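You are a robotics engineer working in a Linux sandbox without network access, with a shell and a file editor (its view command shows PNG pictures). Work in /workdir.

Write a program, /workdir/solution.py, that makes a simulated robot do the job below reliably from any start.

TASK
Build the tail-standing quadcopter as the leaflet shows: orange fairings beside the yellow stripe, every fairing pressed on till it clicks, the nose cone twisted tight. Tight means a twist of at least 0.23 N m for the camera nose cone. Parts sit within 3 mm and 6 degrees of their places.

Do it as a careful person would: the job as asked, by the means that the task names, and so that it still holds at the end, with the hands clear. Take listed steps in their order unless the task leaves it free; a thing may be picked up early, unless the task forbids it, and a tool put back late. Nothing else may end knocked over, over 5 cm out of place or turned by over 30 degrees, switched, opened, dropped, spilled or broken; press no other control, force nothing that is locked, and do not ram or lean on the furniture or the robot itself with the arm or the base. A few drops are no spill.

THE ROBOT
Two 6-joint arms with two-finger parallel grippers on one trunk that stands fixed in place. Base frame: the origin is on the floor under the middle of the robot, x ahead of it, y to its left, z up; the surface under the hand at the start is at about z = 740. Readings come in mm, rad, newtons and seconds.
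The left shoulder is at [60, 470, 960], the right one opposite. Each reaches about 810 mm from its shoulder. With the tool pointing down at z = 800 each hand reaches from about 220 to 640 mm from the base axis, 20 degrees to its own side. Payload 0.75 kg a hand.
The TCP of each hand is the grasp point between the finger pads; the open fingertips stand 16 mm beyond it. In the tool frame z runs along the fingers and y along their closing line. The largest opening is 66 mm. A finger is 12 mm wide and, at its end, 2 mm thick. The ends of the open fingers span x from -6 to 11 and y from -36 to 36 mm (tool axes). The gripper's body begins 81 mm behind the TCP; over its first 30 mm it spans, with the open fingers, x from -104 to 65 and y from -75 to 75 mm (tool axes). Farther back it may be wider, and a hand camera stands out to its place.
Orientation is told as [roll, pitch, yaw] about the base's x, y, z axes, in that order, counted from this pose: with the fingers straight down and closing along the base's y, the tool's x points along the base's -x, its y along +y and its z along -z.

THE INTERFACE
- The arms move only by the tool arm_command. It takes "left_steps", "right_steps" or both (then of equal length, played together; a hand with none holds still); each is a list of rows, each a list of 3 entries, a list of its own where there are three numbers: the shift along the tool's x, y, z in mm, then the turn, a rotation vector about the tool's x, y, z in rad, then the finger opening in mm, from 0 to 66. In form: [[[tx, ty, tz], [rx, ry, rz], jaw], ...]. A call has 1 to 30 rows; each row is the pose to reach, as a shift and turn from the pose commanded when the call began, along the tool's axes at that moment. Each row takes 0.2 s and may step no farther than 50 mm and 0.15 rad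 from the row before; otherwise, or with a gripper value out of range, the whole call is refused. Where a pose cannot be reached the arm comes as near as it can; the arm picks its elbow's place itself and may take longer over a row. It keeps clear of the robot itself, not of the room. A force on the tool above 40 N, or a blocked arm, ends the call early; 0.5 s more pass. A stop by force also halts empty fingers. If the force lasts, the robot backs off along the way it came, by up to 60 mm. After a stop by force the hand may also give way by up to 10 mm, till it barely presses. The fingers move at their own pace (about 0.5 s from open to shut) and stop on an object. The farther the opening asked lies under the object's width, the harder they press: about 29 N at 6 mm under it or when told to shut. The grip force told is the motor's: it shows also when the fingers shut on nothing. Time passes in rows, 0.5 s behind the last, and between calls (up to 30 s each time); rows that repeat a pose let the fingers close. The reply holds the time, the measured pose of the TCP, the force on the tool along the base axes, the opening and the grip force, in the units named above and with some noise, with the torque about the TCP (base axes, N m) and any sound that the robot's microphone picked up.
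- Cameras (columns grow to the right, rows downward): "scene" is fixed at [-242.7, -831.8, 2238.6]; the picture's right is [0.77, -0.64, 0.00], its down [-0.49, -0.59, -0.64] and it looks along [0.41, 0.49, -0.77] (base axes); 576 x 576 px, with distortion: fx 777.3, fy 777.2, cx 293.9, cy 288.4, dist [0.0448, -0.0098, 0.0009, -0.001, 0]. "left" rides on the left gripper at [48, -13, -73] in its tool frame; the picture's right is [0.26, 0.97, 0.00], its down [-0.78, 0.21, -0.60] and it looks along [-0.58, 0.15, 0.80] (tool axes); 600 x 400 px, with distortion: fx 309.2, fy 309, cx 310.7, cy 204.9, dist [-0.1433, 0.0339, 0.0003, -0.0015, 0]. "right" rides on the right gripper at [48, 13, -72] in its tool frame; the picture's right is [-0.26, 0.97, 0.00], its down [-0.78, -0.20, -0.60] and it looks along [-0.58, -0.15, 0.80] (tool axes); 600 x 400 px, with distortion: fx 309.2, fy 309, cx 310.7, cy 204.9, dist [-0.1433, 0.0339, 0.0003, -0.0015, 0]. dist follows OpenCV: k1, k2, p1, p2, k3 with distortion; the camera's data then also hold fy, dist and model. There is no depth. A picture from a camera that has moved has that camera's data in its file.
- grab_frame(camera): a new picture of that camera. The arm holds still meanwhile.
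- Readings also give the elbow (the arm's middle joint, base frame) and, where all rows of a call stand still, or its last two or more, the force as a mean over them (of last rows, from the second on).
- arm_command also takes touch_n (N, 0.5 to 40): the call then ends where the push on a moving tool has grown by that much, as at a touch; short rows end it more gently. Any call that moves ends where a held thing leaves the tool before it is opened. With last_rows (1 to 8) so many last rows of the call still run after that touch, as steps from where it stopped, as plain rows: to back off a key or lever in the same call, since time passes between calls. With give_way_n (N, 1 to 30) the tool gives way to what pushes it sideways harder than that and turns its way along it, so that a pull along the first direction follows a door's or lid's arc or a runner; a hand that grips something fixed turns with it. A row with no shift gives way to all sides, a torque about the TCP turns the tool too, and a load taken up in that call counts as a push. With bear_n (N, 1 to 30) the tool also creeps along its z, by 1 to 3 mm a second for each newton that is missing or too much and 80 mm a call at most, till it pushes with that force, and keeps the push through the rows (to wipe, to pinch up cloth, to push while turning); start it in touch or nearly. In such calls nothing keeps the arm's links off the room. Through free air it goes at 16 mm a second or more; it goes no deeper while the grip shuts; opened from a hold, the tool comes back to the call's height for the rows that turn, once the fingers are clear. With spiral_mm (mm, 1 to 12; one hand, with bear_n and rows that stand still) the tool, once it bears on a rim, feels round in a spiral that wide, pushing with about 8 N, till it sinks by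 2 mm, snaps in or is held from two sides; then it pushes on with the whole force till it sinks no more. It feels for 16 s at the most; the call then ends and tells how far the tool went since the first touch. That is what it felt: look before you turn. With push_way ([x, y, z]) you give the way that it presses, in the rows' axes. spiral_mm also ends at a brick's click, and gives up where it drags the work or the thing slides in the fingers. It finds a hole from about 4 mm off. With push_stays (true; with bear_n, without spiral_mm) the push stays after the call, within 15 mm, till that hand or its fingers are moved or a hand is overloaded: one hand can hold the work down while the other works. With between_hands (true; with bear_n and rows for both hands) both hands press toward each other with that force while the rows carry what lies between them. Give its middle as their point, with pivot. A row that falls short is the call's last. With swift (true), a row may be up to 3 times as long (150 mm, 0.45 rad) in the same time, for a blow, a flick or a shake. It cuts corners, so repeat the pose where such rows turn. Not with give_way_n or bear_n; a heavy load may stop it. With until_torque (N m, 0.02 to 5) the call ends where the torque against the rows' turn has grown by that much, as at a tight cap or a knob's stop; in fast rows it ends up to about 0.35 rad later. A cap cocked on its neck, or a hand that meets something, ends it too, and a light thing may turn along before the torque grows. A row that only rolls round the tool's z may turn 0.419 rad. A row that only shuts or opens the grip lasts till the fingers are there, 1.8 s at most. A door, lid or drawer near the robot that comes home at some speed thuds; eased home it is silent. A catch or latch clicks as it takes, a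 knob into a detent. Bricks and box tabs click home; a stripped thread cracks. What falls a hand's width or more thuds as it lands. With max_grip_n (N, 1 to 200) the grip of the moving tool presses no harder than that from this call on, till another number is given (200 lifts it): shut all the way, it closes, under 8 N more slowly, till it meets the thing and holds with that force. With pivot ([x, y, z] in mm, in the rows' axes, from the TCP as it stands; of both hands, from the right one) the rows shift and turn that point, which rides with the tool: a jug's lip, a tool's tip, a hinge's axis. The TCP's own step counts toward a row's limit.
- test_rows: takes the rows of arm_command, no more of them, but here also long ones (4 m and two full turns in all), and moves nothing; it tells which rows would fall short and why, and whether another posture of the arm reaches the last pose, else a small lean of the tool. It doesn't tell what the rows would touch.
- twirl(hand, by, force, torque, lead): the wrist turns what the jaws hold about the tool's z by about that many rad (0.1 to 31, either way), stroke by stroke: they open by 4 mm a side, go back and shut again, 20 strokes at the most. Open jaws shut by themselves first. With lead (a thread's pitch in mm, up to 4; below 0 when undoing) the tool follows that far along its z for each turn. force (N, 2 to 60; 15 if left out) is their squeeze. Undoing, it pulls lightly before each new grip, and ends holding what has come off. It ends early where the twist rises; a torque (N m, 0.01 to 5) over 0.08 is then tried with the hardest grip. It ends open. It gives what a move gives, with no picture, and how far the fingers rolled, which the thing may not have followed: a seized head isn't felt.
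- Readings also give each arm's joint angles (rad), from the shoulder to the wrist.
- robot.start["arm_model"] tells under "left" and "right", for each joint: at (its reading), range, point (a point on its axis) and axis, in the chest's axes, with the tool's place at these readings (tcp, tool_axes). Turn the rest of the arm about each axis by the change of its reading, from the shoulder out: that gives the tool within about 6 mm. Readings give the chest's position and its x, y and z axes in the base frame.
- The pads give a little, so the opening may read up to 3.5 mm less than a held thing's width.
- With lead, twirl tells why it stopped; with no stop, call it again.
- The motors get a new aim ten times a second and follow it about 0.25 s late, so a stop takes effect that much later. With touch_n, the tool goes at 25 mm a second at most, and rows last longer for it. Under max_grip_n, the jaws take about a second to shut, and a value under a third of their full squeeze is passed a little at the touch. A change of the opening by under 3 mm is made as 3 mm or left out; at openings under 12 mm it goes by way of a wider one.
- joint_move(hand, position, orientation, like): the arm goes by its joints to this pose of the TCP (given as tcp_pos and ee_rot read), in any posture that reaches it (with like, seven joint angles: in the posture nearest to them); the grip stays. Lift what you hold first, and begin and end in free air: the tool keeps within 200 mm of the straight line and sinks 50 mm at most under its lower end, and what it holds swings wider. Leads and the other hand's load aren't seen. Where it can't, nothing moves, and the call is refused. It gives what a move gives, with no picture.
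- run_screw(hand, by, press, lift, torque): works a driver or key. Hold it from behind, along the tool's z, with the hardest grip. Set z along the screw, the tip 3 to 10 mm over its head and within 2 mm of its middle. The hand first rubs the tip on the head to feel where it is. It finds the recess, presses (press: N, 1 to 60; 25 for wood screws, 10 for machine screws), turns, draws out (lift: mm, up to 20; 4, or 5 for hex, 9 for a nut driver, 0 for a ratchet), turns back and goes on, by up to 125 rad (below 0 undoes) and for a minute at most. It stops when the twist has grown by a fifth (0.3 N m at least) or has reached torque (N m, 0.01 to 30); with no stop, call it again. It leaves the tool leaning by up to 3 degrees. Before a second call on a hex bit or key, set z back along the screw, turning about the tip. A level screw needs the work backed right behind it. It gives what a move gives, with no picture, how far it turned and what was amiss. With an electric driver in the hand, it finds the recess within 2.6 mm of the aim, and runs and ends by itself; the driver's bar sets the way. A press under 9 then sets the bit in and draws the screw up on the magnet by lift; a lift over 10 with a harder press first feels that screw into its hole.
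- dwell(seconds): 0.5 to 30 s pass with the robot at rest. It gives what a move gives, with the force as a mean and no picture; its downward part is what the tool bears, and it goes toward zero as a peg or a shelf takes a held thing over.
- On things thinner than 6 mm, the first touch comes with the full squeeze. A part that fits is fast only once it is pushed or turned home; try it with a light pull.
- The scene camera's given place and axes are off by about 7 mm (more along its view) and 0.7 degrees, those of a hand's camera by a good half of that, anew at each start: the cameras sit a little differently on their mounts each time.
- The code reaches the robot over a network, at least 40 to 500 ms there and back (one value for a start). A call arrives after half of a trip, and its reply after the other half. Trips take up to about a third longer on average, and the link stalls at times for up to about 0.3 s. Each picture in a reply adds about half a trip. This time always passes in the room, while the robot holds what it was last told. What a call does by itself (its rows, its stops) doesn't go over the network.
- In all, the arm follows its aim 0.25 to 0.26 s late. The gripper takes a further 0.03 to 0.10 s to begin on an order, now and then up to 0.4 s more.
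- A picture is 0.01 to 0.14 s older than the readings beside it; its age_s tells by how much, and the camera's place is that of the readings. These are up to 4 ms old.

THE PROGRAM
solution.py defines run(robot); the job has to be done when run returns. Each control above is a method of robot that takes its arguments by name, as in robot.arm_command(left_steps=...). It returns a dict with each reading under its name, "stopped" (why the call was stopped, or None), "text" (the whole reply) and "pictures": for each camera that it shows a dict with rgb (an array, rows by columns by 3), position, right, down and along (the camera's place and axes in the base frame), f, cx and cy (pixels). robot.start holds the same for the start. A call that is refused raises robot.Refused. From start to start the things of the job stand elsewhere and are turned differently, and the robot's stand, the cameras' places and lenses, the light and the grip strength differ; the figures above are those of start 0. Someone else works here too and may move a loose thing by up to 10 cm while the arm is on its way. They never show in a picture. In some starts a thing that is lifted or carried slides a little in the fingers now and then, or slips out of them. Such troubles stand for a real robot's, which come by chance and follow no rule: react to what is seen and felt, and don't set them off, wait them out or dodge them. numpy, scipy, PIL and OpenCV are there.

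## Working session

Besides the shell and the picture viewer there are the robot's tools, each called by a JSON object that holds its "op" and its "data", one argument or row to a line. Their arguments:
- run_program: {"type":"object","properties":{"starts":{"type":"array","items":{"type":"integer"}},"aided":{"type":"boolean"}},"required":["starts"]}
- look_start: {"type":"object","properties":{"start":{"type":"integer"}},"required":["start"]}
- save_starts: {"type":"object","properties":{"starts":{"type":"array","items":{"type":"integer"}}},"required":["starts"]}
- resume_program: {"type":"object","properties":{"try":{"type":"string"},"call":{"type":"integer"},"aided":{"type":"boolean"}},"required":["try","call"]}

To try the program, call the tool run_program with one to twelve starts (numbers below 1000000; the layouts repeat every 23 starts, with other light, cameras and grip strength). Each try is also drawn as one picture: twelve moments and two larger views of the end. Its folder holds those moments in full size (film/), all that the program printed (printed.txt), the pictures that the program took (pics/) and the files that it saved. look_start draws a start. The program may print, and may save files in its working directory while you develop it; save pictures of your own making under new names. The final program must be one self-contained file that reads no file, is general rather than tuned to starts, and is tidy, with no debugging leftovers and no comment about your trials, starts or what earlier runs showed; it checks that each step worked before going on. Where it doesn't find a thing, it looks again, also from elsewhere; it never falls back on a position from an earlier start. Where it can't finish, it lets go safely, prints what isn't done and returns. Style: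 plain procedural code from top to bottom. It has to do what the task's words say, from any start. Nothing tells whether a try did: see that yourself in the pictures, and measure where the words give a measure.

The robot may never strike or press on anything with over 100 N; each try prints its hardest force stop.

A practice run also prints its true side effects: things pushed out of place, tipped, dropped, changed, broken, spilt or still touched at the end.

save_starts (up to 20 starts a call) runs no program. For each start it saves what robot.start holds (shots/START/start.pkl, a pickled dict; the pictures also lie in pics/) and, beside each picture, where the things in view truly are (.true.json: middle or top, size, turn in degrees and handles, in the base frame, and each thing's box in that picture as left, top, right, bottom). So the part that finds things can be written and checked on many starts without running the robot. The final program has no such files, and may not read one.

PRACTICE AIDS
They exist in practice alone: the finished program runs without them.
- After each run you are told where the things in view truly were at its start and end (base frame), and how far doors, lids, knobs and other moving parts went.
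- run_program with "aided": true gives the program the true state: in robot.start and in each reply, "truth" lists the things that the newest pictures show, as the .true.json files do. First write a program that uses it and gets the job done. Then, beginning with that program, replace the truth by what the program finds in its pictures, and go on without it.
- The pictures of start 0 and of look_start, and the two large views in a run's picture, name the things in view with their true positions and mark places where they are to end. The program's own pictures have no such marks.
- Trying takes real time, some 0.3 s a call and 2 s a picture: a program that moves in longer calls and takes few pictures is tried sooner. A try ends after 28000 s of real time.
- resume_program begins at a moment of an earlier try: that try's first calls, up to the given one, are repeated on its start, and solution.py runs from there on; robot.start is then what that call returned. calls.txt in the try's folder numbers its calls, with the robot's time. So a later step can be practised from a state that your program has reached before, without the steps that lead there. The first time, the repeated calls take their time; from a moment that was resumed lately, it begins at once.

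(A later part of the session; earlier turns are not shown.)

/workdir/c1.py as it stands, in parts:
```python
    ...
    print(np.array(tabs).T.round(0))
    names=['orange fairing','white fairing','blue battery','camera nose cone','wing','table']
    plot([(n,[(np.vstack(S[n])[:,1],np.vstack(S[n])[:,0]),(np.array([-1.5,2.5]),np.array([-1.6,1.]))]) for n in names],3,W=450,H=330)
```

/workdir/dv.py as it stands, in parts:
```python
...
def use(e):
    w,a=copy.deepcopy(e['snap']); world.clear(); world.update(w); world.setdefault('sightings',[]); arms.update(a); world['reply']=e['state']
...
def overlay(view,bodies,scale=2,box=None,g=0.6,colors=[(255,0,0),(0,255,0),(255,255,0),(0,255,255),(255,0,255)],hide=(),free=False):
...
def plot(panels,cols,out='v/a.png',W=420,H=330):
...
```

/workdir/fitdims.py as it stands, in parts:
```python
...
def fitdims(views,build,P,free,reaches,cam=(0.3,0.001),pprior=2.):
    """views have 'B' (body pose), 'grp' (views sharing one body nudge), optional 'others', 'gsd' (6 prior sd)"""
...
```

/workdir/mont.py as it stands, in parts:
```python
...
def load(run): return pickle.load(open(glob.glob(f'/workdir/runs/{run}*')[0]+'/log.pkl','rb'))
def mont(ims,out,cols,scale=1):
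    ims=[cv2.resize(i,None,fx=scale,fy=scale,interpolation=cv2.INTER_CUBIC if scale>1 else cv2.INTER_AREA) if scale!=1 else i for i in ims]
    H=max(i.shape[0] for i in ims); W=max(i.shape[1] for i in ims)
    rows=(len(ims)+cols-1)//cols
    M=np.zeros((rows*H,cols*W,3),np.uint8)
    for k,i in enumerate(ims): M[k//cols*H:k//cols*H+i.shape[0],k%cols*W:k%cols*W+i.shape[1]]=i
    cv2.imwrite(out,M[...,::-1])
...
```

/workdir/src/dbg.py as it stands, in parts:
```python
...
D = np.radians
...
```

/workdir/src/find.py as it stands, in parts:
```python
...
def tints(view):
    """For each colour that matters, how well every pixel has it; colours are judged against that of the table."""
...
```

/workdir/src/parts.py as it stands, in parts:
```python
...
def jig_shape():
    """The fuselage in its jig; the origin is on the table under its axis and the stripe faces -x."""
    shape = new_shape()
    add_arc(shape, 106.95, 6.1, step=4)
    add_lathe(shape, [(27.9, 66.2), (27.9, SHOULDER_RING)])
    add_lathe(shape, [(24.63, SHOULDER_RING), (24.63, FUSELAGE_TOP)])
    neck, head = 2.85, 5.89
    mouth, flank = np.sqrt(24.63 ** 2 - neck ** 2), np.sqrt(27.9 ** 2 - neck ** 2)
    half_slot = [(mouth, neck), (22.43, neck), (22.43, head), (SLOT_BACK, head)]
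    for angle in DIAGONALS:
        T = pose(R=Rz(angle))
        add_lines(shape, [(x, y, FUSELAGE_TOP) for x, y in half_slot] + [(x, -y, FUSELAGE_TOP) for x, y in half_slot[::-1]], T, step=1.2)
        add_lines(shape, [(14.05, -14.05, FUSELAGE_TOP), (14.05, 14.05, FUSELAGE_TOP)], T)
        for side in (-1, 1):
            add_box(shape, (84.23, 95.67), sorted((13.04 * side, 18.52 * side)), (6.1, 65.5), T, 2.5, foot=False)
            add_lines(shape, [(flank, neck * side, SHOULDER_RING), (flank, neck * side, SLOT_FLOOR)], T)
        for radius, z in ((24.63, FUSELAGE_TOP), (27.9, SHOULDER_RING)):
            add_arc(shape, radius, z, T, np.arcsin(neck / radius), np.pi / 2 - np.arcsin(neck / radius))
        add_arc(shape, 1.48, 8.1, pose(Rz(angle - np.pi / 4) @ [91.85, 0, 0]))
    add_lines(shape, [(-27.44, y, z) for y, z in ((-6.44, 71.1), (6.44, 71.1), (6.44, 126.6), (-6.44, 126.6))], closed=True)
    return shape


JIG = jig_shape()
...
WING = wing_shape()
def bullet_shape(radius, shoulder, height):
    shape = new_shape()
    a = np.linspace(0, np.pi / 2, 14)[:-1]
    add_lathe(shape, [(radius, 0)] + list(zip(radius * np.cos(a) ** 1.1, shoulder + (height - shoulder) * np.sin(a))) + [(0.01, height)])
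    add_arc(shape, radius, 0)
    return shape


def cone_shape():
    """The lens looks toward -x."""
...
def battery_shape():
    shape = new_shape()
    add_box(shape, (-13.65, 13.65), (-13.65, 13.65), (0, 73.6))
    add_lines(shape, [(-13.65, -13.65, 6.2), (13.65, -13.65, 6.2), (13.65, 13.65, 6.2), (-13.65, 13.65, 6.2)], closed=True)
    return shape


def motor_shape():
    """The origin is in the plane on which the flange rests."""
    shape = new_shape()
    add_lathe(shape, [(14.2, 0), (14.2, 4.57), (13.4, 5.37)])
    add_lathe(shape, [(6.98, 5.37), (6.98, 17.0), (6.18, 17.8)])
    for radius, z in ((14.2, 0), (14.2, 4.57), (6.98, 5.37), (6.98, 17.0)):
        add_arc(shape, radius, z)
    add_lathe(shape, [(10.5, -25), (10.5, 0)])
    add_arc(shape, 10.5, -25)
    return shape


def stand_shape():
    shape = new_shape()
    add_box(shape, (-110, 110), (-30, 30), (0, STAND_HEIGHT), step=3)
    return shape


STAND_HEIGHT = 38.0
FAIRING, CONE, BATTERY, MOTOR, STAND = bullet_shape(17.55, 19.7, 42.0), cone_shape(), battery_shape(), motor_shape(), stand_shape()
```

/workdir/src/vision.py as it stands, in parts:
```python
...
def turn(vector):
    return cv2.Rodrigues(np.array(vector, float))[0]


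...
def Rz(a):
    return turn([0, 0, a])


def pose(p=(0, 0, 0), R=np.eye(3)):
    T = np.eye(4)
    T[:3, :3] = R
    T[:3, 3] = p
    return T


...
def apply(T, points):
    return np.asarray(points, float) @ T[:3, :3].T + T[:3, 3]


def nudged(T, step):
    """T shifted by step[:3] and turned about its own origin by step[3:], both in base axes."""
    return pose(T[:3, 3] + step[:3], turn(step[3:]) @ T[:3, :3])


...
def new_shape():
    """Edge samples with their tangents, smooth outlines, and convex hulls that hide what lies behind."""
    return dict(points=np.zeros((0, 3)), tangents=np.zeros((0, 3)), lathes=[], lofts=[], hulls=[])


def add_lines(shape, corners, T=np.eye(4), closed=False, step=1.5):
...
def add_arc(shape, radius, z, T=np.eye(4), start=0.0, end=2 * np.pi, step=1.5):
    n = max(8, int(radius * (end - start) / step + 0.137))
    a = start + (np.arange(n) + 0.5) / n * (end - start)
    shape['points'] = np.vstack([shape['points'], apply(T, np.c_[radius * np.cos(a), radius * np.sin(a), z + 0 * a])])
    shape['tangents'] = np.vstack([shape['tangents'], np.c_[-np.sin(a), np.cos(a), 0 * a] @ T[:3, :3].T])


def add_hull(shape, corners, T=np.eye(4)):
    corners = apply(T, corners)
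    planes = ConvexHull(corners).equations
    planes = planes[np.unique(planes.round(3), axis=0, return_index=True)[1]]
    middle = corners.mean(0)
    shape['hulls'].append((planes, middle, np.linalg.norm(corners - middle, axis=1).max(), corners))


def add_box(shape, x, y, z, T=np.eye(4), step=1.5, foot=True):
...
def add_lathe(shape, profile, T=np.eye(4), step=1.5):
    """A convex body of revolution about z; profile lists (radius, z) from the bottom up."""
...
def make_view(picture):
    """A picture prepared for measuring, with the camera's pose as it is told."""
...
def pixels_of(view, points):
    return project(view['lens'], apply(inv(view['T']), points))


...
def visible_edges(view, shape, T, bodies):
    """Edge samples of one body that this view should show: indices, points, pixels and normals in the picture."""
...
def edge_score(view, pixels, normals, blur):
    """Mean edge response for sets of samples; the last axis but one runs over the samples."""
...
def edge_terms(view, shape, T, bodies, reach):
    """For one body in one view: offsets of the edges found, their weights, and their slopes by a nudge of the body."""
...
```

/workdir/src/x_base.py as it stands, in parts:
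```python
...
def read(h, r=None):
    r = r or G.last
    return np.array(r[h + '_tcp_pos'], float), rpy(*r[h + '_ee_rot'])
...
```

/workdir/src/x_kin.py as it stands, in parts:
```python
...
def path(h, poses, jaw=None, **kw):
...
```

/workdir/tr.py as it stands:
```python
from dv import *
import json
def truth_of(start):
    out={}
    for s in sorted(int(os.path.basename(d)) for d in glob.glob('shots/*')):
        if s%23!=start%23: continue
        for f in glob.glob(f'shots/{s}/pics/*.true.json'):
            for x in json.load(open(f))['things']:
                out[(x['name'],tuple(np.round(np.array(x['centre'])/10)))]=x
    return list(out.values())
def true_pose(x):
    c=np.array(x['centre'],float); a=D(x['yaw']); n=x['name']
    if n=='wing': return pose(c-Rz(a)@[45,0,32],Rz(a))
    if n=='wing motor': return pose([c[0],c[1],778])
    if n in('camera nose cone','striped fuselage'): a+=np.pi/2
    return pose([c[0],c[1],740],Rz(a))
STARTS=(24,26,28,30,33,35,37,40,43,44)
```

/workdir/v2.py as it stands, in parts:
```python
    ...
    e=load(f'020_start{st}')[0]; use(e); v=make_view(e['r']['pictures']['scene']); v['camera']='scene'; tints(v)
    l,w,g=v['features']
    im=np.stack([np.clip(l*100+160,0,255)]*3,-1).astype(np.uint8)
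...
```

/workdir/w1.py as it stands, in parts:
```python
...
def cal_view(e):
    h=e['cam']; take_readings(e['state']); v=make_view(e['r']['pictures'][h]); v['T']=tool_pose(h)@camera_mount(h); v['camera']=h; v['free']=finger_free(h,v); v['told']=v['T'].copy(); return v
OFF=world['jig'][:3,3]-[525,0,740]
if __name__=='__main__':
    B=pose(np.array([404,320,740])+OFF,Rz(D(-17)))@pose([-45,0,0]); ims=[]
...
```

View /workdir/v/a.png

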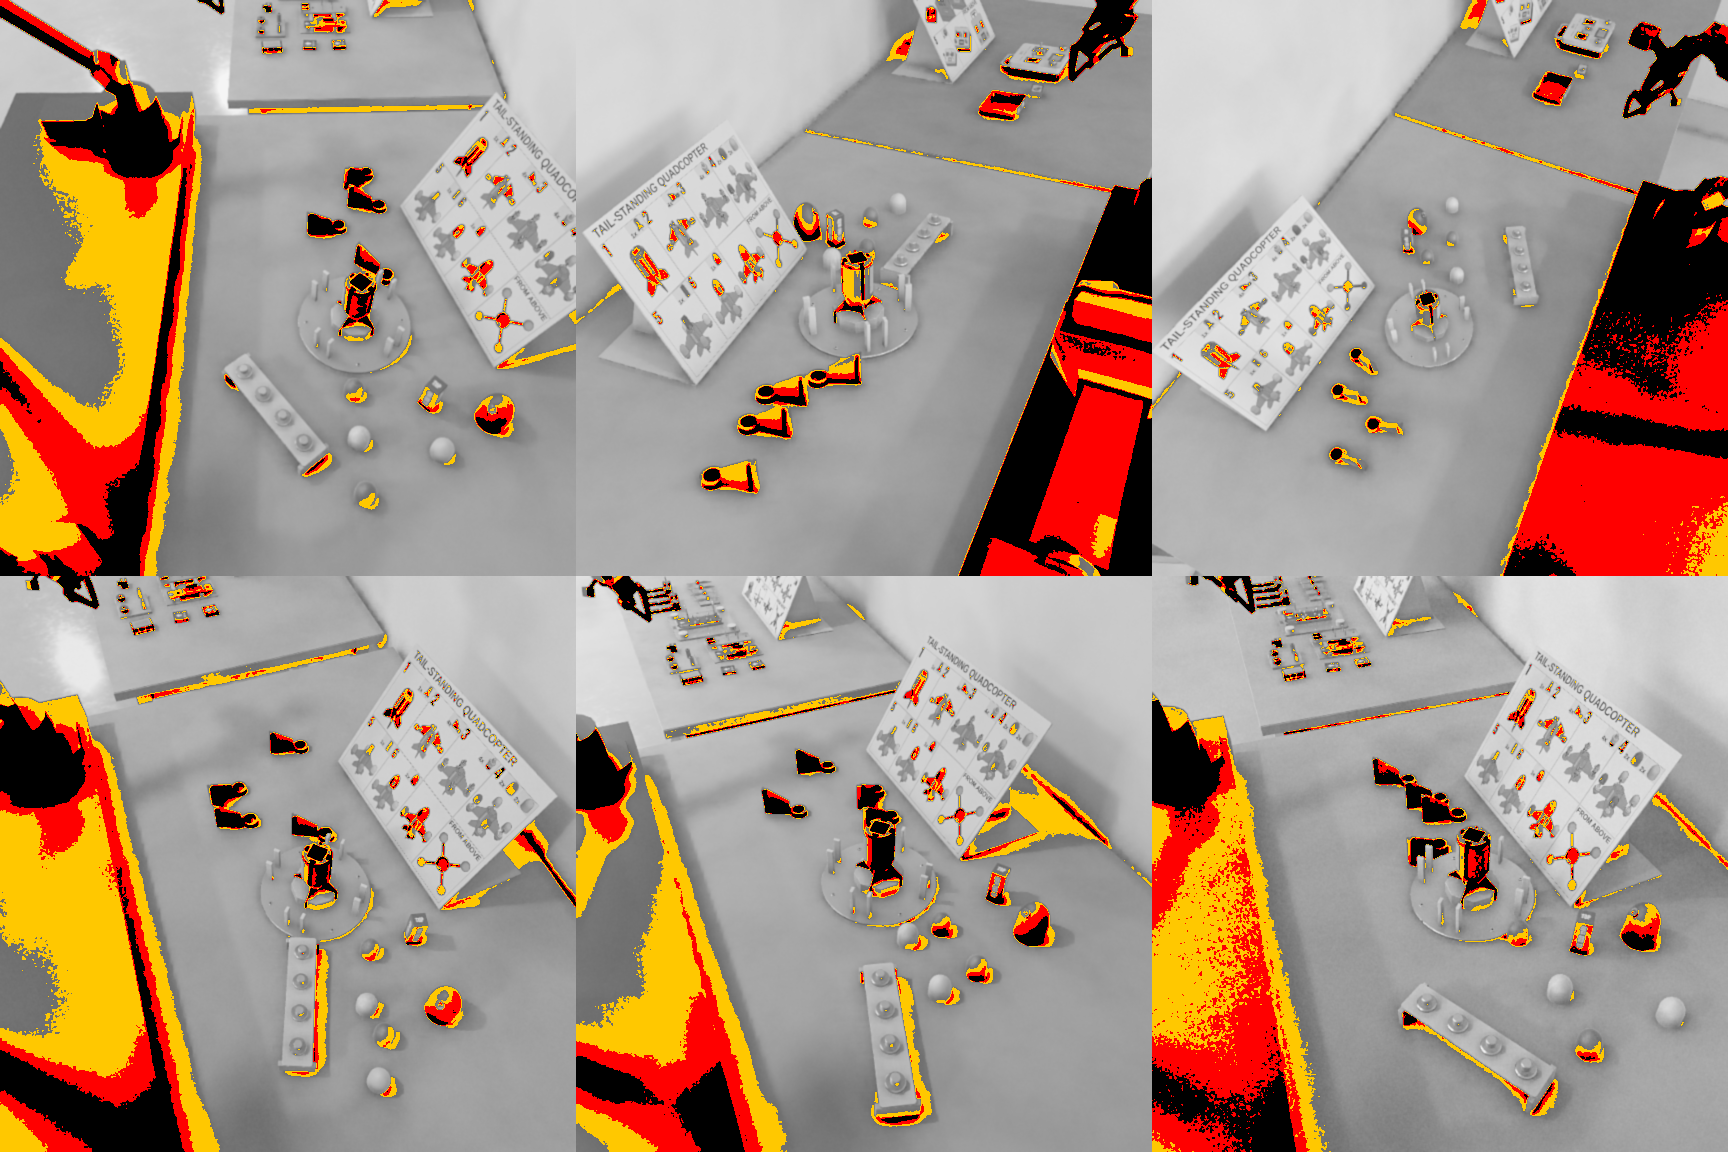

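```bash
cd /workdir && cat > v3.py <<'E'
from tr import *
for st in STARTS:
    L=load(f'020_start{st}'); print(st,len(L),[e['tag'][0]+e['cam'][0] for e in L], os.path.exists(f'runs/020_start{st}/cp_cal.pkl'))
E
python3 v3.py; tail -n 3 runs/020_start24/printed.txt
```

```text
24 1 ['ss'] False
26 1 ['ss'] False
28 1 ['ss'] False
30 1 ['ss'] False
33 1 ['ss'] False
35 1 ['ss'] False
37 1 ['ss'] False
40 1 ['ss'] False
43 1 ['ss'] False
44 1 ['ss'] False
        ~~~~~~~~~~~~~~~~~~~~~~~~~^^^
IndexError: list index out of range
```

```bash
cd /workdir && cat w1.py && cat > v3.py <<'E'
from tr import *
SH={'wing':WING,'camera nose cone':CONE,'blue battery':BATTERY,'white fairing':FAIRING,'orange fairing':FAIRING,'motor stand':STAND,'striped fuselage':JIG,'wing motor':MOTOR}
def sil(v,shape,T):
    m=np.zeros(v['free'].shape,np.uint8)
    for h in shape['hulls']: cv2.fillConvexPoly(m,cv2.convexHull(np.round(pixels_of(v,apply(T,h[3]))*16).astype(np.int32)),1,shift=4)
    return m
def align(v,bodies):
    best=None
    P=[];N=[]
    for s,T in bodies:
        _,p,uv,n=visible_edges(v,s,T,bodies); P.append(uv);N.append(n)
    P=np.vstack(P)[::5];N=np.vstack(N)[::5]
    st=np.arange(-30,31,1.); sh=np.stack(np.meshgrid(st,st),-1).reshape(-1,1,2)
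    d=sh[edge_score(v,P+sh,N,1.5).argmax(),0]; v['T']=v['T']@pose(R=turn([d[1]/v['lens']['f'],-d[0]/v['lens']['f'],0]))
    for reach in (4,3,2,1.5):
        H=np.diag(1/np.r_[10,10,10,.02,.02,.02]**2); g=np.zeros(6)
        for s,T in bodies:
            J,o,w=edge_terms(v,s,T,bodies,reach); A=np.eye(6); A[:3,3:]=-np.cross(T[:3,3]-v['T'][:3,3],np.eye(3)).T*1; J=J@A
            w=w/(1+(o/1.0)**2); H+=J.T@(J*w[:,None]); g+=J.T@(w*o)
        v['T']=nudged(v['T'],-np.linalg.solve(H,g))
def scene(st):
    e=load(f'020_start{st}')[0]; use(e); v=make_view(e['r']['pictures']['scene']); v['camera']='scene'
    B=[(x['name'],SH[x['name']],true_pose(x)) for x in truth_of(st) if x['name'] in SH]; align(v,[b[1:] for b in B]); return v,B
if __name__=='__main__':
  S={}
  for st in STARTS:
    v,B=scene(st); tints(v); F=np.stack(v['features'],-1)
    ms=[sil(v,*b[1:]) for b in B]; tot=sum(ms); k3=np.ones((3,3),np.uint8)
    for b,m in zip(B,ms): S.setdefault(b[0],[]).append(F[(cv2.erode(m,k3)>0)&(tot==1)])
    near=(cv2.dilate(sum(m for b,m in zip(B,ms) if 'fus' not in b[0]),np.ones((21,21),np.uint8))>0)&(cv2.dilate(tot,np.ones((5,5),np.uint8))==0)
    S.setdefault('near',[]).append(F[near]); S.setdefault('shadow',[]).append(F[near&(F[...,0]<-0.35)])
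  for n,a in S.items():
    a=np.vstack(a); print(n.ljust(18),*[np.percentile(a[:,k],[5,25,50,75,95]) for k in range(3)])
  r=np.random.default_rng(0); pk=lambda n:(lambda a:a[r.choice(len(a),500)])(np.vstack(S[n]))
  N=['wing','near','shadow','camera nose cone','blue battery']; A=[pk(n) for n in N]
  cl=lambda a,l:np.clip(a,-l,l)
  plot([('light-warm',[(a[:,0],cl(a[:,1],.6)) for a in A]),('light-lime',[(a[:,0],cl(a[:,2],.15)) for a in A]),('warm-lime',[(cl(a[:,1],.6),cl(a[:,2],.15)) for a in A])],3,W=520,H=450)
E
python3 v3.py
```

```text
from dv import *
L8=load('008'); use(L8[-1]); L=load('005')
def cal_view(e):
    h=e['cam']; take_readings(e['state']); v=make_view(e['r']['pictures'][h]); v['T']=tool_pose(h)@camera_mount(h); v['camera']=h; v['free']=finger_free(h,v); v['told']=v['T'].copy(); return v
OFF=world['jig'][:3,3]-[525,0,740]
if __name__=='__main__':
    B=pose(np.array([404,320,740])+OFF,Rz(D(-17)))@pose([-45,0,0]); ims=[]
    for e in L[6:18]:
        v=cal_view(e); eye=apply(inv(B),v['T'][:3,3]); print(eye)
        ims.append(overlay(v,[],3,(apply(B,[40,0,30]),200,170),g=0.45))
    mont(ims,'v/a.png',4,0.8)
wing               [-1.58 -1.17 -0.91 -0.68 -0.49] [-0.01  0.07  0.12  0.16  0.21] [-0.08 -0.06 -0.05 -0.04 -0.01]
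wing motor         [-0.07 -0.07 -0.06 -0.01  0.1 ] [0.21 0.22 0.23 0.24 0.24] [-0.03 -0.03 -0.03 -0.03 -0.02]
blue battery       [-1.06 -0.68 -0.44 -0.23  0.21] [-0.91 -0.69 -0.53 -0.2   0.04] [-0.08 -0.06 -0.04 -0.03  0.01]
white fairing      [-0.38 -0.05  0.16  0.35  0.5 ] [0.23 0.29 0.33 0.34 0.36] [-0.02 -0.01 -0.   -0.    0.  ]
orange fairing     [-0.9  -0.63 -0.45 -0.25 -0.07] [0.92 1.32 1.48 1.6  1.69] [-0.1  -0.05 -0.01  0.02  0.05]
camera nose cone   [-1.14 -0.9  -0.74 -0.55 -0.3 ] [0.04 0.1  0.16 0.21 0.24] [-0.08 -0.07 -0.06 -0.05 -0.03]
striped fuselage   [-1.92 -0.92 -0.52 -0.05  0.37] [0.14 0.19 0.23 0.36 0.4 ] [-0.1  -0.06 -0.04  0.    0.01]
motor stand        [-0.62 -0.26  0.11  0.22  0.29] [0.01 0.17 0.34 0.37 0.38] [-0.01 -0.    0.    0.01  0.01]
near               [-0.45 -0.16 -0.07  0.    0.09] [-0.02 -0.01  0.    0.01  0.04] [-0.01 -0.   -0.    0.    0.01]
shadow             [-0.74 -0.56 -0.48 -0.41 -0.36] [-0.04 -0.01  0.01  0.02  0.06] [-0.02 -0.01 -0.    0.    0.01]
```

View /workdir/v/a.png

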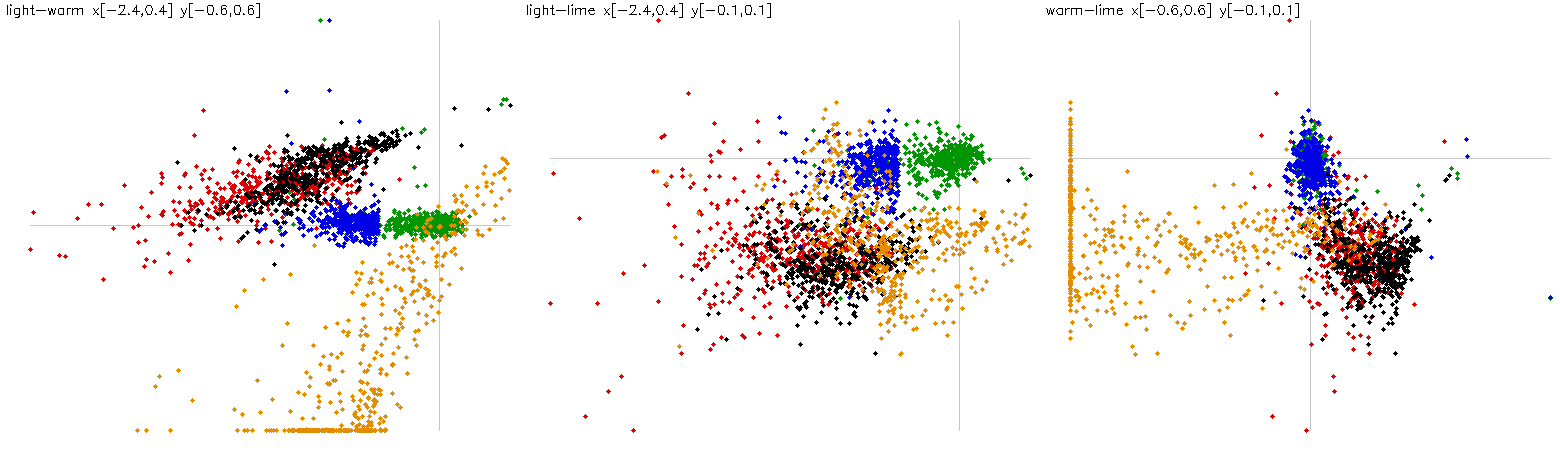

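```bash
cd /workdir && cat > v4.py <<'E'
from w1 import *
print([(k,e['tag'],e['cam'][0]) for k,e in enumerate(L)])
L13=load('013'); print([(k,e['tag'],e['cam'][0]) for k,e in enumerate(L13)])
from tr import truth_of
for x in truth_of(0):
    if x['name'] not in ('wing',) and 'fairing' not in x['name']: print(x['name'],x['centre'],x['size'],x['yaw'])
E
python3 v4.py; cat fitdims.py
```

```text
[(0, 'fus', 'l'), (1, 'fus', 'l'), (2, 'fus', 'l'), (3, 'fus', 'l'), (4, 'fus', 'l'), (5, 'fus', 'l'), (6, 'wing', 'l'), (7, 'wing', 'l'), (8, 'wing', 'l'), (9, 'wing', 'l'), (10, 'wing', 'l'), (11, 'wing', 'l'), (12, 'wing', 'l'), (13, 'wing', 'l'), (14, 'wing', 'l'), (15, 'wing', 'l'), (16, 'wing', 'l'), (17, 'wing', 'l'), (18, 'fus', 'r'), (19, 'fus', 'r'), (20, 'fus', 'r'), (21, 'fus', 'r'), (22, 'motor', 'r'), (23, 'motor', 'r'), (24, 'motor', 'r'), (25, 'motor', 'r'), (26, 'fair', 'r'), (27, 'fair', 'r'), (28, 'cone', 'r'), (29, 'cone', 'r'), (30, 'batt', 'r')]
[(0, 'motor', 'r'), (1, 'motor', 'r'), (2, 'motor', 'r'), (3, 'held', 'r'), (4, 'held', 'r'), (5, 'ins', 'r'), (6, 'ins', 'r'), (7, 'ins', 'r'), (8, 'ins', 'r'), (9, 'ins', 'r'), (10, 'ins', 'r'), (11, 'ins', 'r')]
wing motor [451.0, -175.0, 771.0] [28.0, 28.0, 49.0] -38.0
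wing motor [418.0, -218.0, 771.0] [28.0, 28.0, 49.0] -38.0
wing motor [385.0, -260.0, 771.0] [28.0, 28.0, 49.0] -38.0
wing motor [352.0, -303.0, 771.0] [28.0, 28.0, 49.0] -38.0
blue battery [682.0, -196.0, 777.0] [28.0, 28.0, 74.0] -67.0
camera nose cone [686.0, -299.0, 778.0] [56.0, 56.0, 76.0] -77.0
motor stand [402.0, -239.0, 759.0] [220.0, 60.0, 38.0] -128.0
striped fuselage [525.0, 0.0, 812.0] [67.0, 67.0, 131.0] -90.0
from dv import *
def fitdims(views,build,P,free,reaches,cam=(0.3,0.001),pprior=2.):
    """views have 'B' (body pose), 'grp' (views sharing one body nudge), optional 'others', 'gsd' (6 prior sd)"""
    groups=sorted(set(v['grp'] for v in views))
    for reach,fp in reaches:
        s=build(P); fr=free if fp else []; S2=[build({**P,k:P[k]+0.01}) for k in fr]
        n=len(fr)+6*len(views)+6*len(groups); st=[]
        for i,v in enumerate(views):
            T=v['B']; keep,pts,uv,nr=visible_edges(v,s,T,[(s,T)]+v.get('others',[]))
            off,w=find_edges(v,uv,nr,reach); W=apply(T,pts); sl=pixel_slopes(v,W,nr); eye=apply(inv(T),v['T'][:3,3])
            J=np.zeros((len(W),n)); o=len(fr)+6*i; og=len(fr)+6*len(views)+6*groups.index(v['grp'])
            J[:,o:o+3]=-sl; J[:,o+3:o+6]=-np.cross(W-v['T'][:3,3],sl); J[:,og:og+3]=sl; J[:,og+3:og+6]=np.cross(W-T[:3,3],sl)
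            n0=len(edges_seen_from(s,eye)[0])
            for j,s2 in enumerate(S2):
                p2=edges_seen_from(s2,eye)[0]
                if len(p2)!=n0: continue
                d=(p2[keep]-pts)/0.01; d[np.linalg.norm(d,axis=1)>40]=0; J[:,j]=((d@T[:3,:3].T)*sl).sum(1)
            st.append((J,off,w,o,og))
        x=np.zeros(n)
        for it in range(6):
            H=np.zeros((n,n)); g=np.zeros(n); c=max(0.5,reach/(1.5+it))
            for v,(J,off,w,o,og) in zip(views,st):
                r=off-J@x; ww=w/(1+(r/c)**2)**2/c**2/4; H+=J.T@(J*ww[:,None]); g+=J.T@(ww*off)
                pr=1/np.repeat(cam,3)**2; H[o:o+6,o:o+6]+=np.diag(pr); g[o:o+6]-=pr*gap(v['T'],v['told'])
                v.setdefault('B0',v['B'].copy()); pr=1/np.array(v.get('gsd',[5,5,0.2,0.001,0.001,0.1]))**2/sum(u['grp']==v['grp'] for u in views)
                H[og:og+6,og:og+6]+=np.diag(pr); g[og:og+6]-=pr*gap(v['B'],v['B0'])
            H[:len(fr),:len(fr)]+=np.diag([1/(pprior if not k.startswith('a') else 0.2)**2 for k in fr]); x=np.linalg.solve(H,g)
        for j,k in enumerate(fr): P[k]+=x[j]
        q=[]
        for v,(J,off,w,o,og) in zip(views,st):
            v['T']=nudged(v['T'],x[o:o+6]); v['B']=nudged(v['B'],x[og:og+6]); r=off-J@x; q.append(((np.abs(r)<0.6)*w).sum()/max(len(w),1))
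    sd=np.sqrt(np.diag(np.linalg.inv(H))); print(np.array(q)); print(', '.join('%s=%.2f'%(k,P[k])+('?' if k in fr and sd[fr.index(k)]>0.3 else '') for k in P))
    return P
```

```bash
cd /workdir && cat > v4.py <<'E'
from w1 import *
B=pose(np.array([402,-239,740])+OFF,Rz(D(-128))); ims=[]
for k in (22,23,24,25):
    v=cal_view(L[k]); bs=[(STAND,B)]+[(MOTOR,B@pose((x,0,38))) for x in (-81,-27,27,81)]
    ims.append(overlay(v,bs,2,(apply(B,[0,0,25]),420,230),g=0.7,colors=[(255,0,0)]))
mont(ims,'v/a.png',2,1)
E
python3 v4.py
```

```text
(no output)
```

View /workdir/v/a.png

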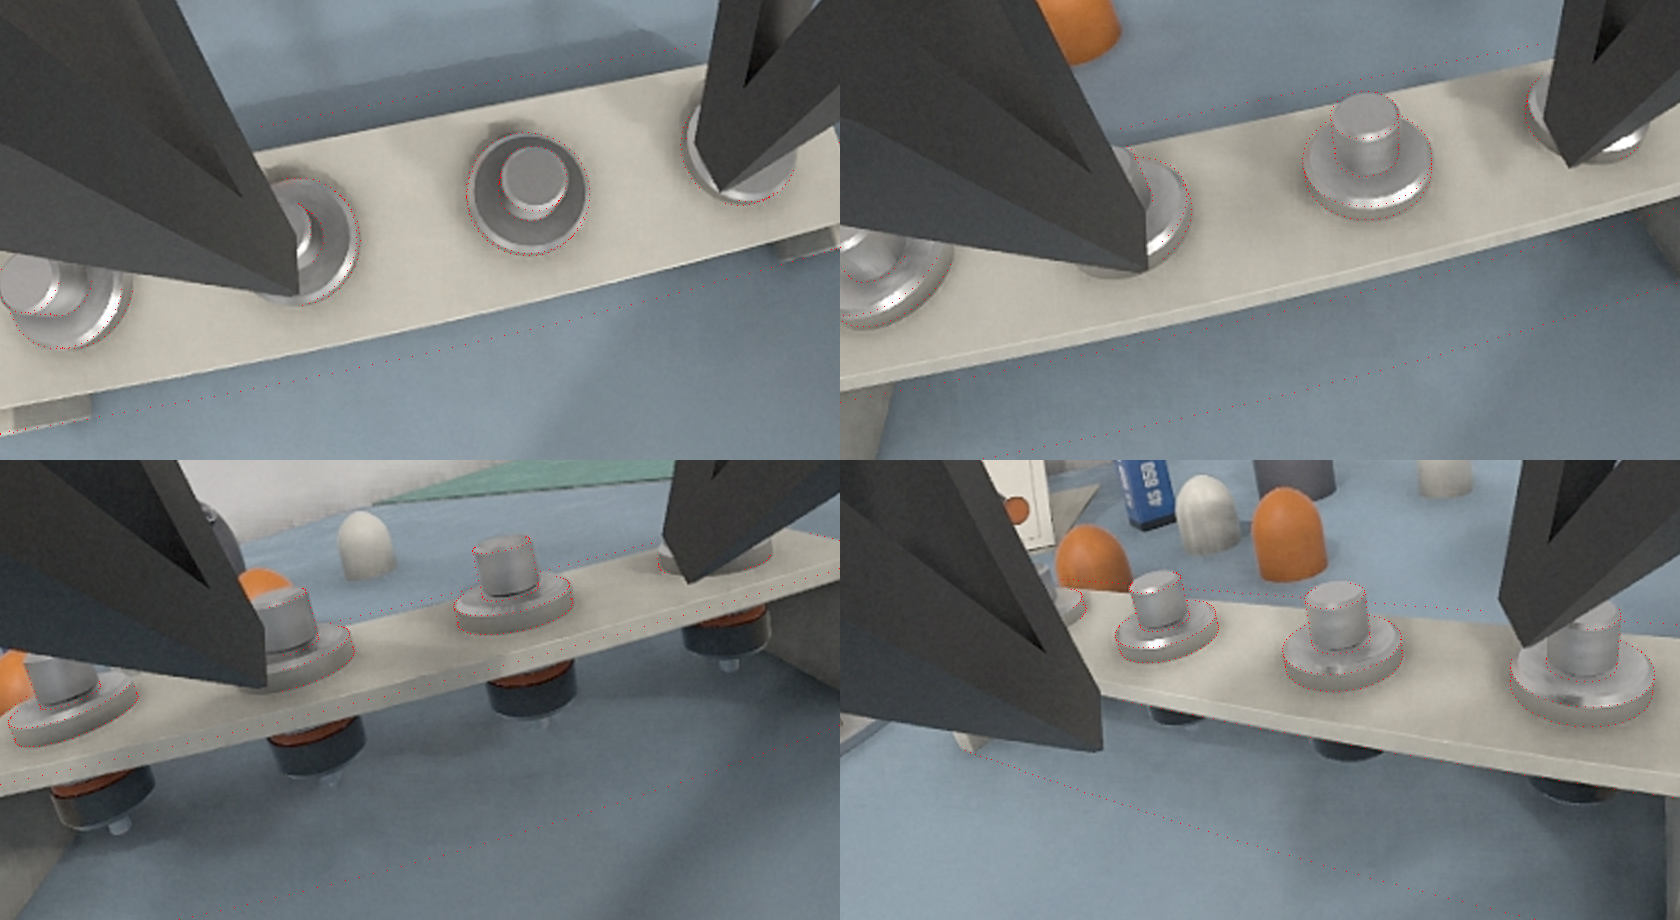

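```bash
cd /workdir && cat > v4.py <<'E'
from fitdims import fitdims
from w1 import *
import fitdims as FD
B=pose(np.array([402,-239,740])+OFF,Rz(D(-128))); ims=[]
def build(P):
    s=new_shape(); add_box(s,(-P['l'],P['l']),(-P['w'],P['w']),(P['zb'],38),step=2.5)
    for side in (-1,1): add_box(s,sorted((side*P['fi'],side*P['fo'])),(-P['fw'],P['fw']),(0,P['fh']),step=2.5)
    for x in (-81,-27,27,81):
        T=pose((x,0,38)); add_lathe(s,[(14.2,0),(14.2,4.57),(13.4,5.37)],T); add_lathe(s,[(6.98,5.37),(6.98,17),(6.18,17.8)],T)
        for r,z in ((14.2,0),(14.2,4.57),(6.98,5.37),(6.98,17.0)): add_arc(s,r,z,T)
        add_lathe(s,[(P['R'],P['z1']),(P['R'],0)],T,1.0); add_arc(s,P['R'],P['z1'],T); add_arc(s,P['R'],P['z2'],T); add_lathe(s,[(P['r'],P['z3']),(P['r'],P['z1'])],T,1.0)
    return s
V=[]
for k in (22,23,24,25):
    v=cal_view(L[k]); v['B']=B; v['grp']=0; V.append(v)
P=dict(l=110,w=22,zb=34,fi=104,fo=110,fw=30,fh=34,R=10.5,z1=-25,z2=-17,r=2.,z3=-31)
P=fitdims(V,build,P,[k for k in P if k not in('z3',)],[(6,0),(4,0),(8,1),(6,1),(5,1),(4,1),(3,1),(2,1),(1.5,1)],cam=(0.6,0.002))
for v in V: ims.append(overlay(v,[(build(P),v['B'])],1.5,None,g=0.7,colors=[(255,0,0)]))
mont(ims,'v/a.png',2,1)
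E
python3 v4.py
```

```text
[0.76 0.61 0.69 0.69]
l=109.82?, w=23.93, zb=33.08, fi=102.02, fo=109.60, fw=29.95, fh=33.05, R=10.98, z1=-22.35, z2=-14.06, r=2.51, z3=-31.00
```

View /workdir/v/a.png

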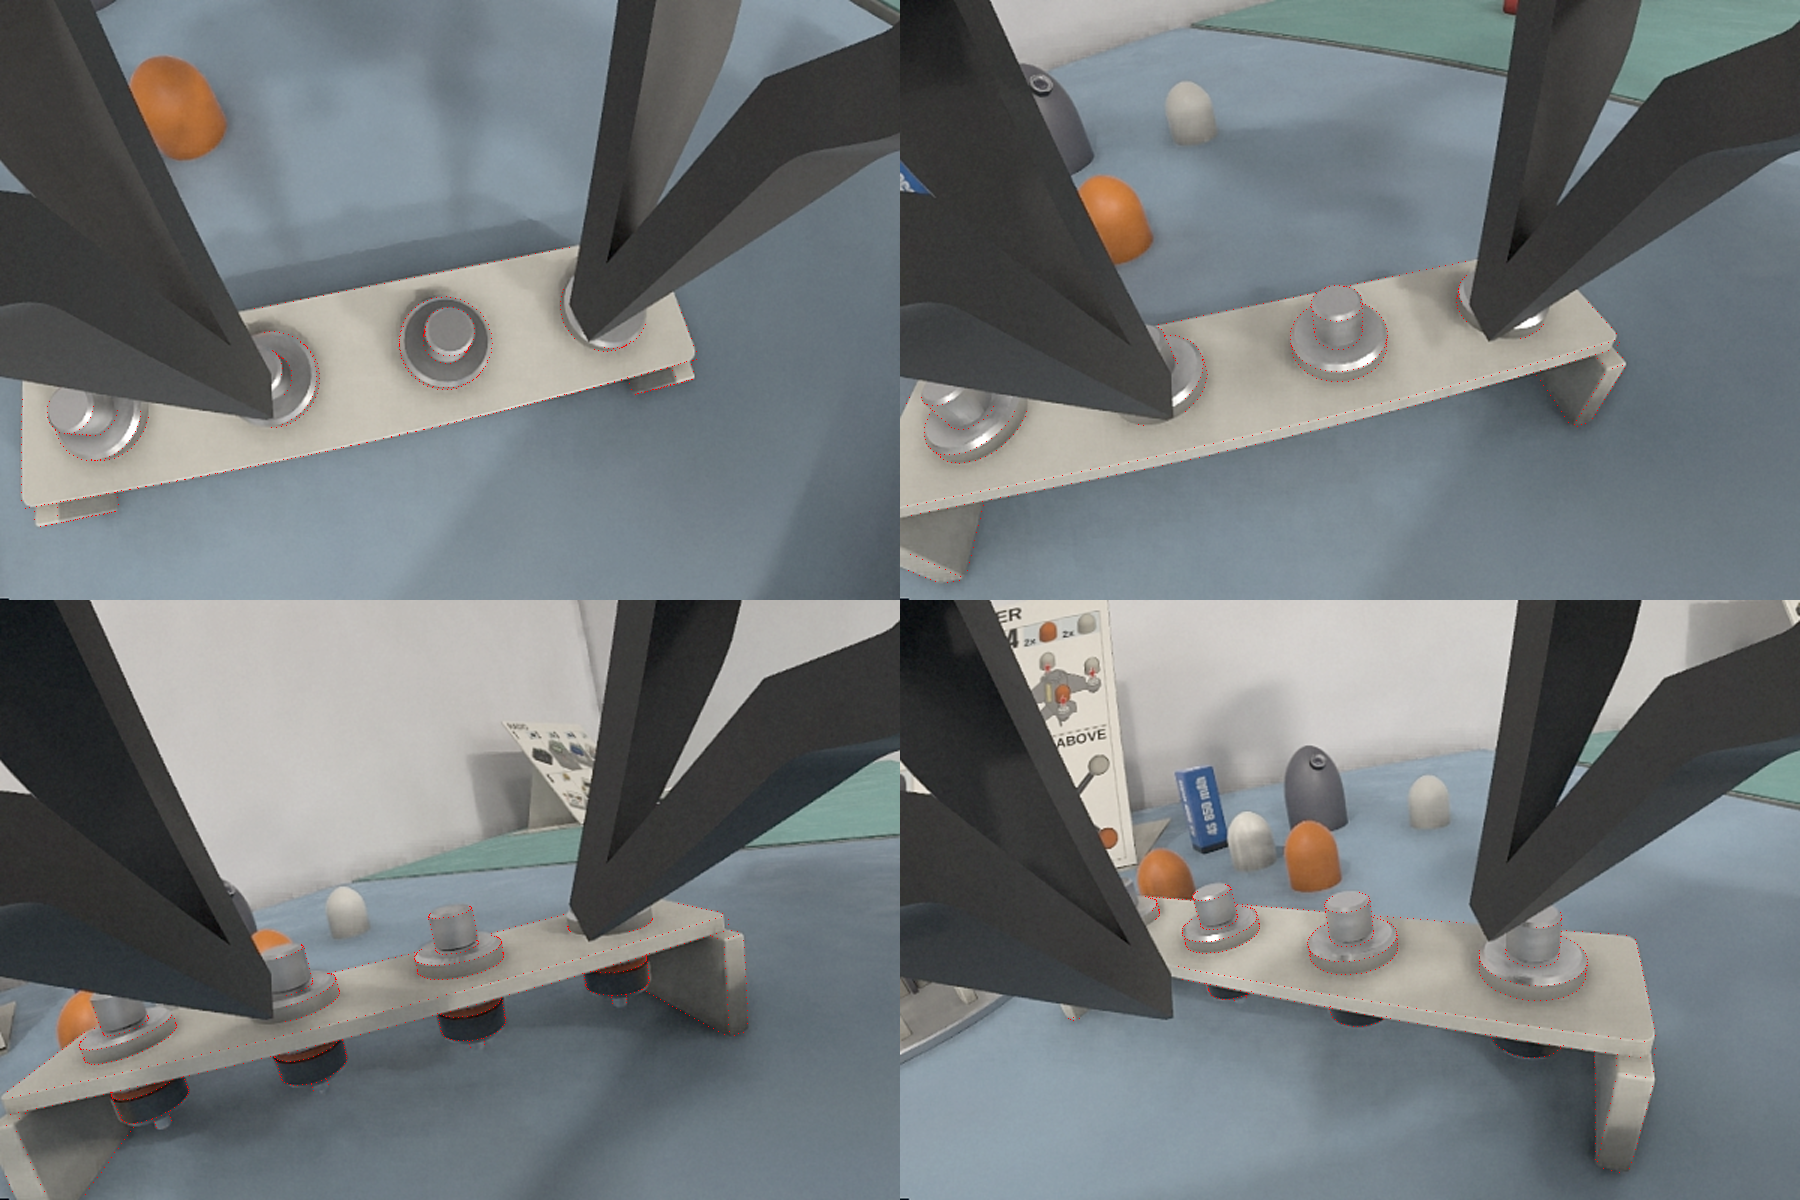

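```bash
cd /workdir && python3 - <<'E'
import re
s=open('src/parts.py').read()
s=s.replace("""    add_lathe(shape, [(10.5, -25), (10.5, 0)])
    add_arc(shape, 10.5, -25)
    return shape
""","""    add_lathe(shape, [(11.0, MOTOR_FOOT), (11.0, 0)])
    add_lathe(shape, [(2.5, -31), (2.5, MOTOR_FOOT)])
    add_arc(shape, 11.0, MOTOR_FOOT)
    add_arc(shape, 11.0, -14.06)
    return shape
""")
s=s.replace("""    add_box(shape, (-110, 110), (-30, 30), (0, STAND_HEIGHT), step=3)
    return shape


STAND_HEIGHT = 38.0
FAIRING, CONE, BATTERY, MOTOR, STAND = bullet_shape(17.55, 19.7, 42.0), cone_shape(), battery_shape(), motor_shape(), stand_shape()
""","""    add_box(shape, (-109.8, 109.8), (-23.9, 23.9), (33, STAND_HEIGHT), step=3)
    for ends in ((-109.6, -102), (102, 109.6)):
        add_box(shape, ends, (-30, 30), (0, 33), step=3)
    return shape


def leaflet_shape():
    \"\"\"The origin is under the middle of the sheet's lower edge, and the sheet leans back toward x.\"\"\"
    shape = new_shape()
    sheet = [(0, -210, 1), (0, 210, 1), (139, 210, 264), (139, -210, 264)]
    add_lines(shape, sheet, closed=True, step=6)
    add_hull(shape, sheet + [(x + 4, y, z - 1) for x, y, z in sheet])
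    add_hull(shape, [(x, y, z) for y in (-150, 150) for x, z in ((6, 0), (193, 0), (100, 175))])
    return shape


STAND_HEIGHT, STAND_SEATS, MOTOR_FOOT = 38.0, (-81, -27, 27, 81), -22.4
FAIRING, CONE, BATTERY, MOTOR = bullet_shape(17.55, 19.7, 42.0), cone_shape(), battery_shape(), motor_shape()
STAND, LEAFLET = stand_shape(), leaflet_shape()
""")
s=s.replace("""    add_arc(shape, 106.95, 6.1, step=4)
""","""    add_arc(shape, 106.95, 6.1, step=4)
    add_hull(shape, [(106 * np.cos(a), 106 * np.sin(a), z) for a in np.arange(20) * np.pi / 10 for z in (0, 6)])
    add_hull(shape, [(26 * np.cos(a), 26 * np.sin(a), z) for a in np.arange(8) * np.pi / 4 for z in (6, 66)])
""")
open('src/parts.py','w').write(s)
E
cat > v4.py <<'E'
from v3 import *
for s in range(23):
    for x in truth_of(s):
        if x['name'] not in SH: print(s,x['name'],x['centre'],x['size'],x['yaw'],x['foot_top_z'])
ims=[]
for st in (26,33,35,28):
    v,B=scene(st); 
    ims.append(overlay(v,[b[1:] for b in B],1.5,None,g=0.8,colors=[(255,0,0)]))
mont(ims,'v/a.png',2,1)
E
python3 v4.py
```

```text
1 scrap tray [545.0, -980.0, 752.0] [130.0, 100.0, 25.0] -90.0 [740.0, 765.0]
15 scrap tray [545.0, -980.0, 752.0] [130.0, 100.0, 25.0] -90.0 [740.0, 765.0]
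```

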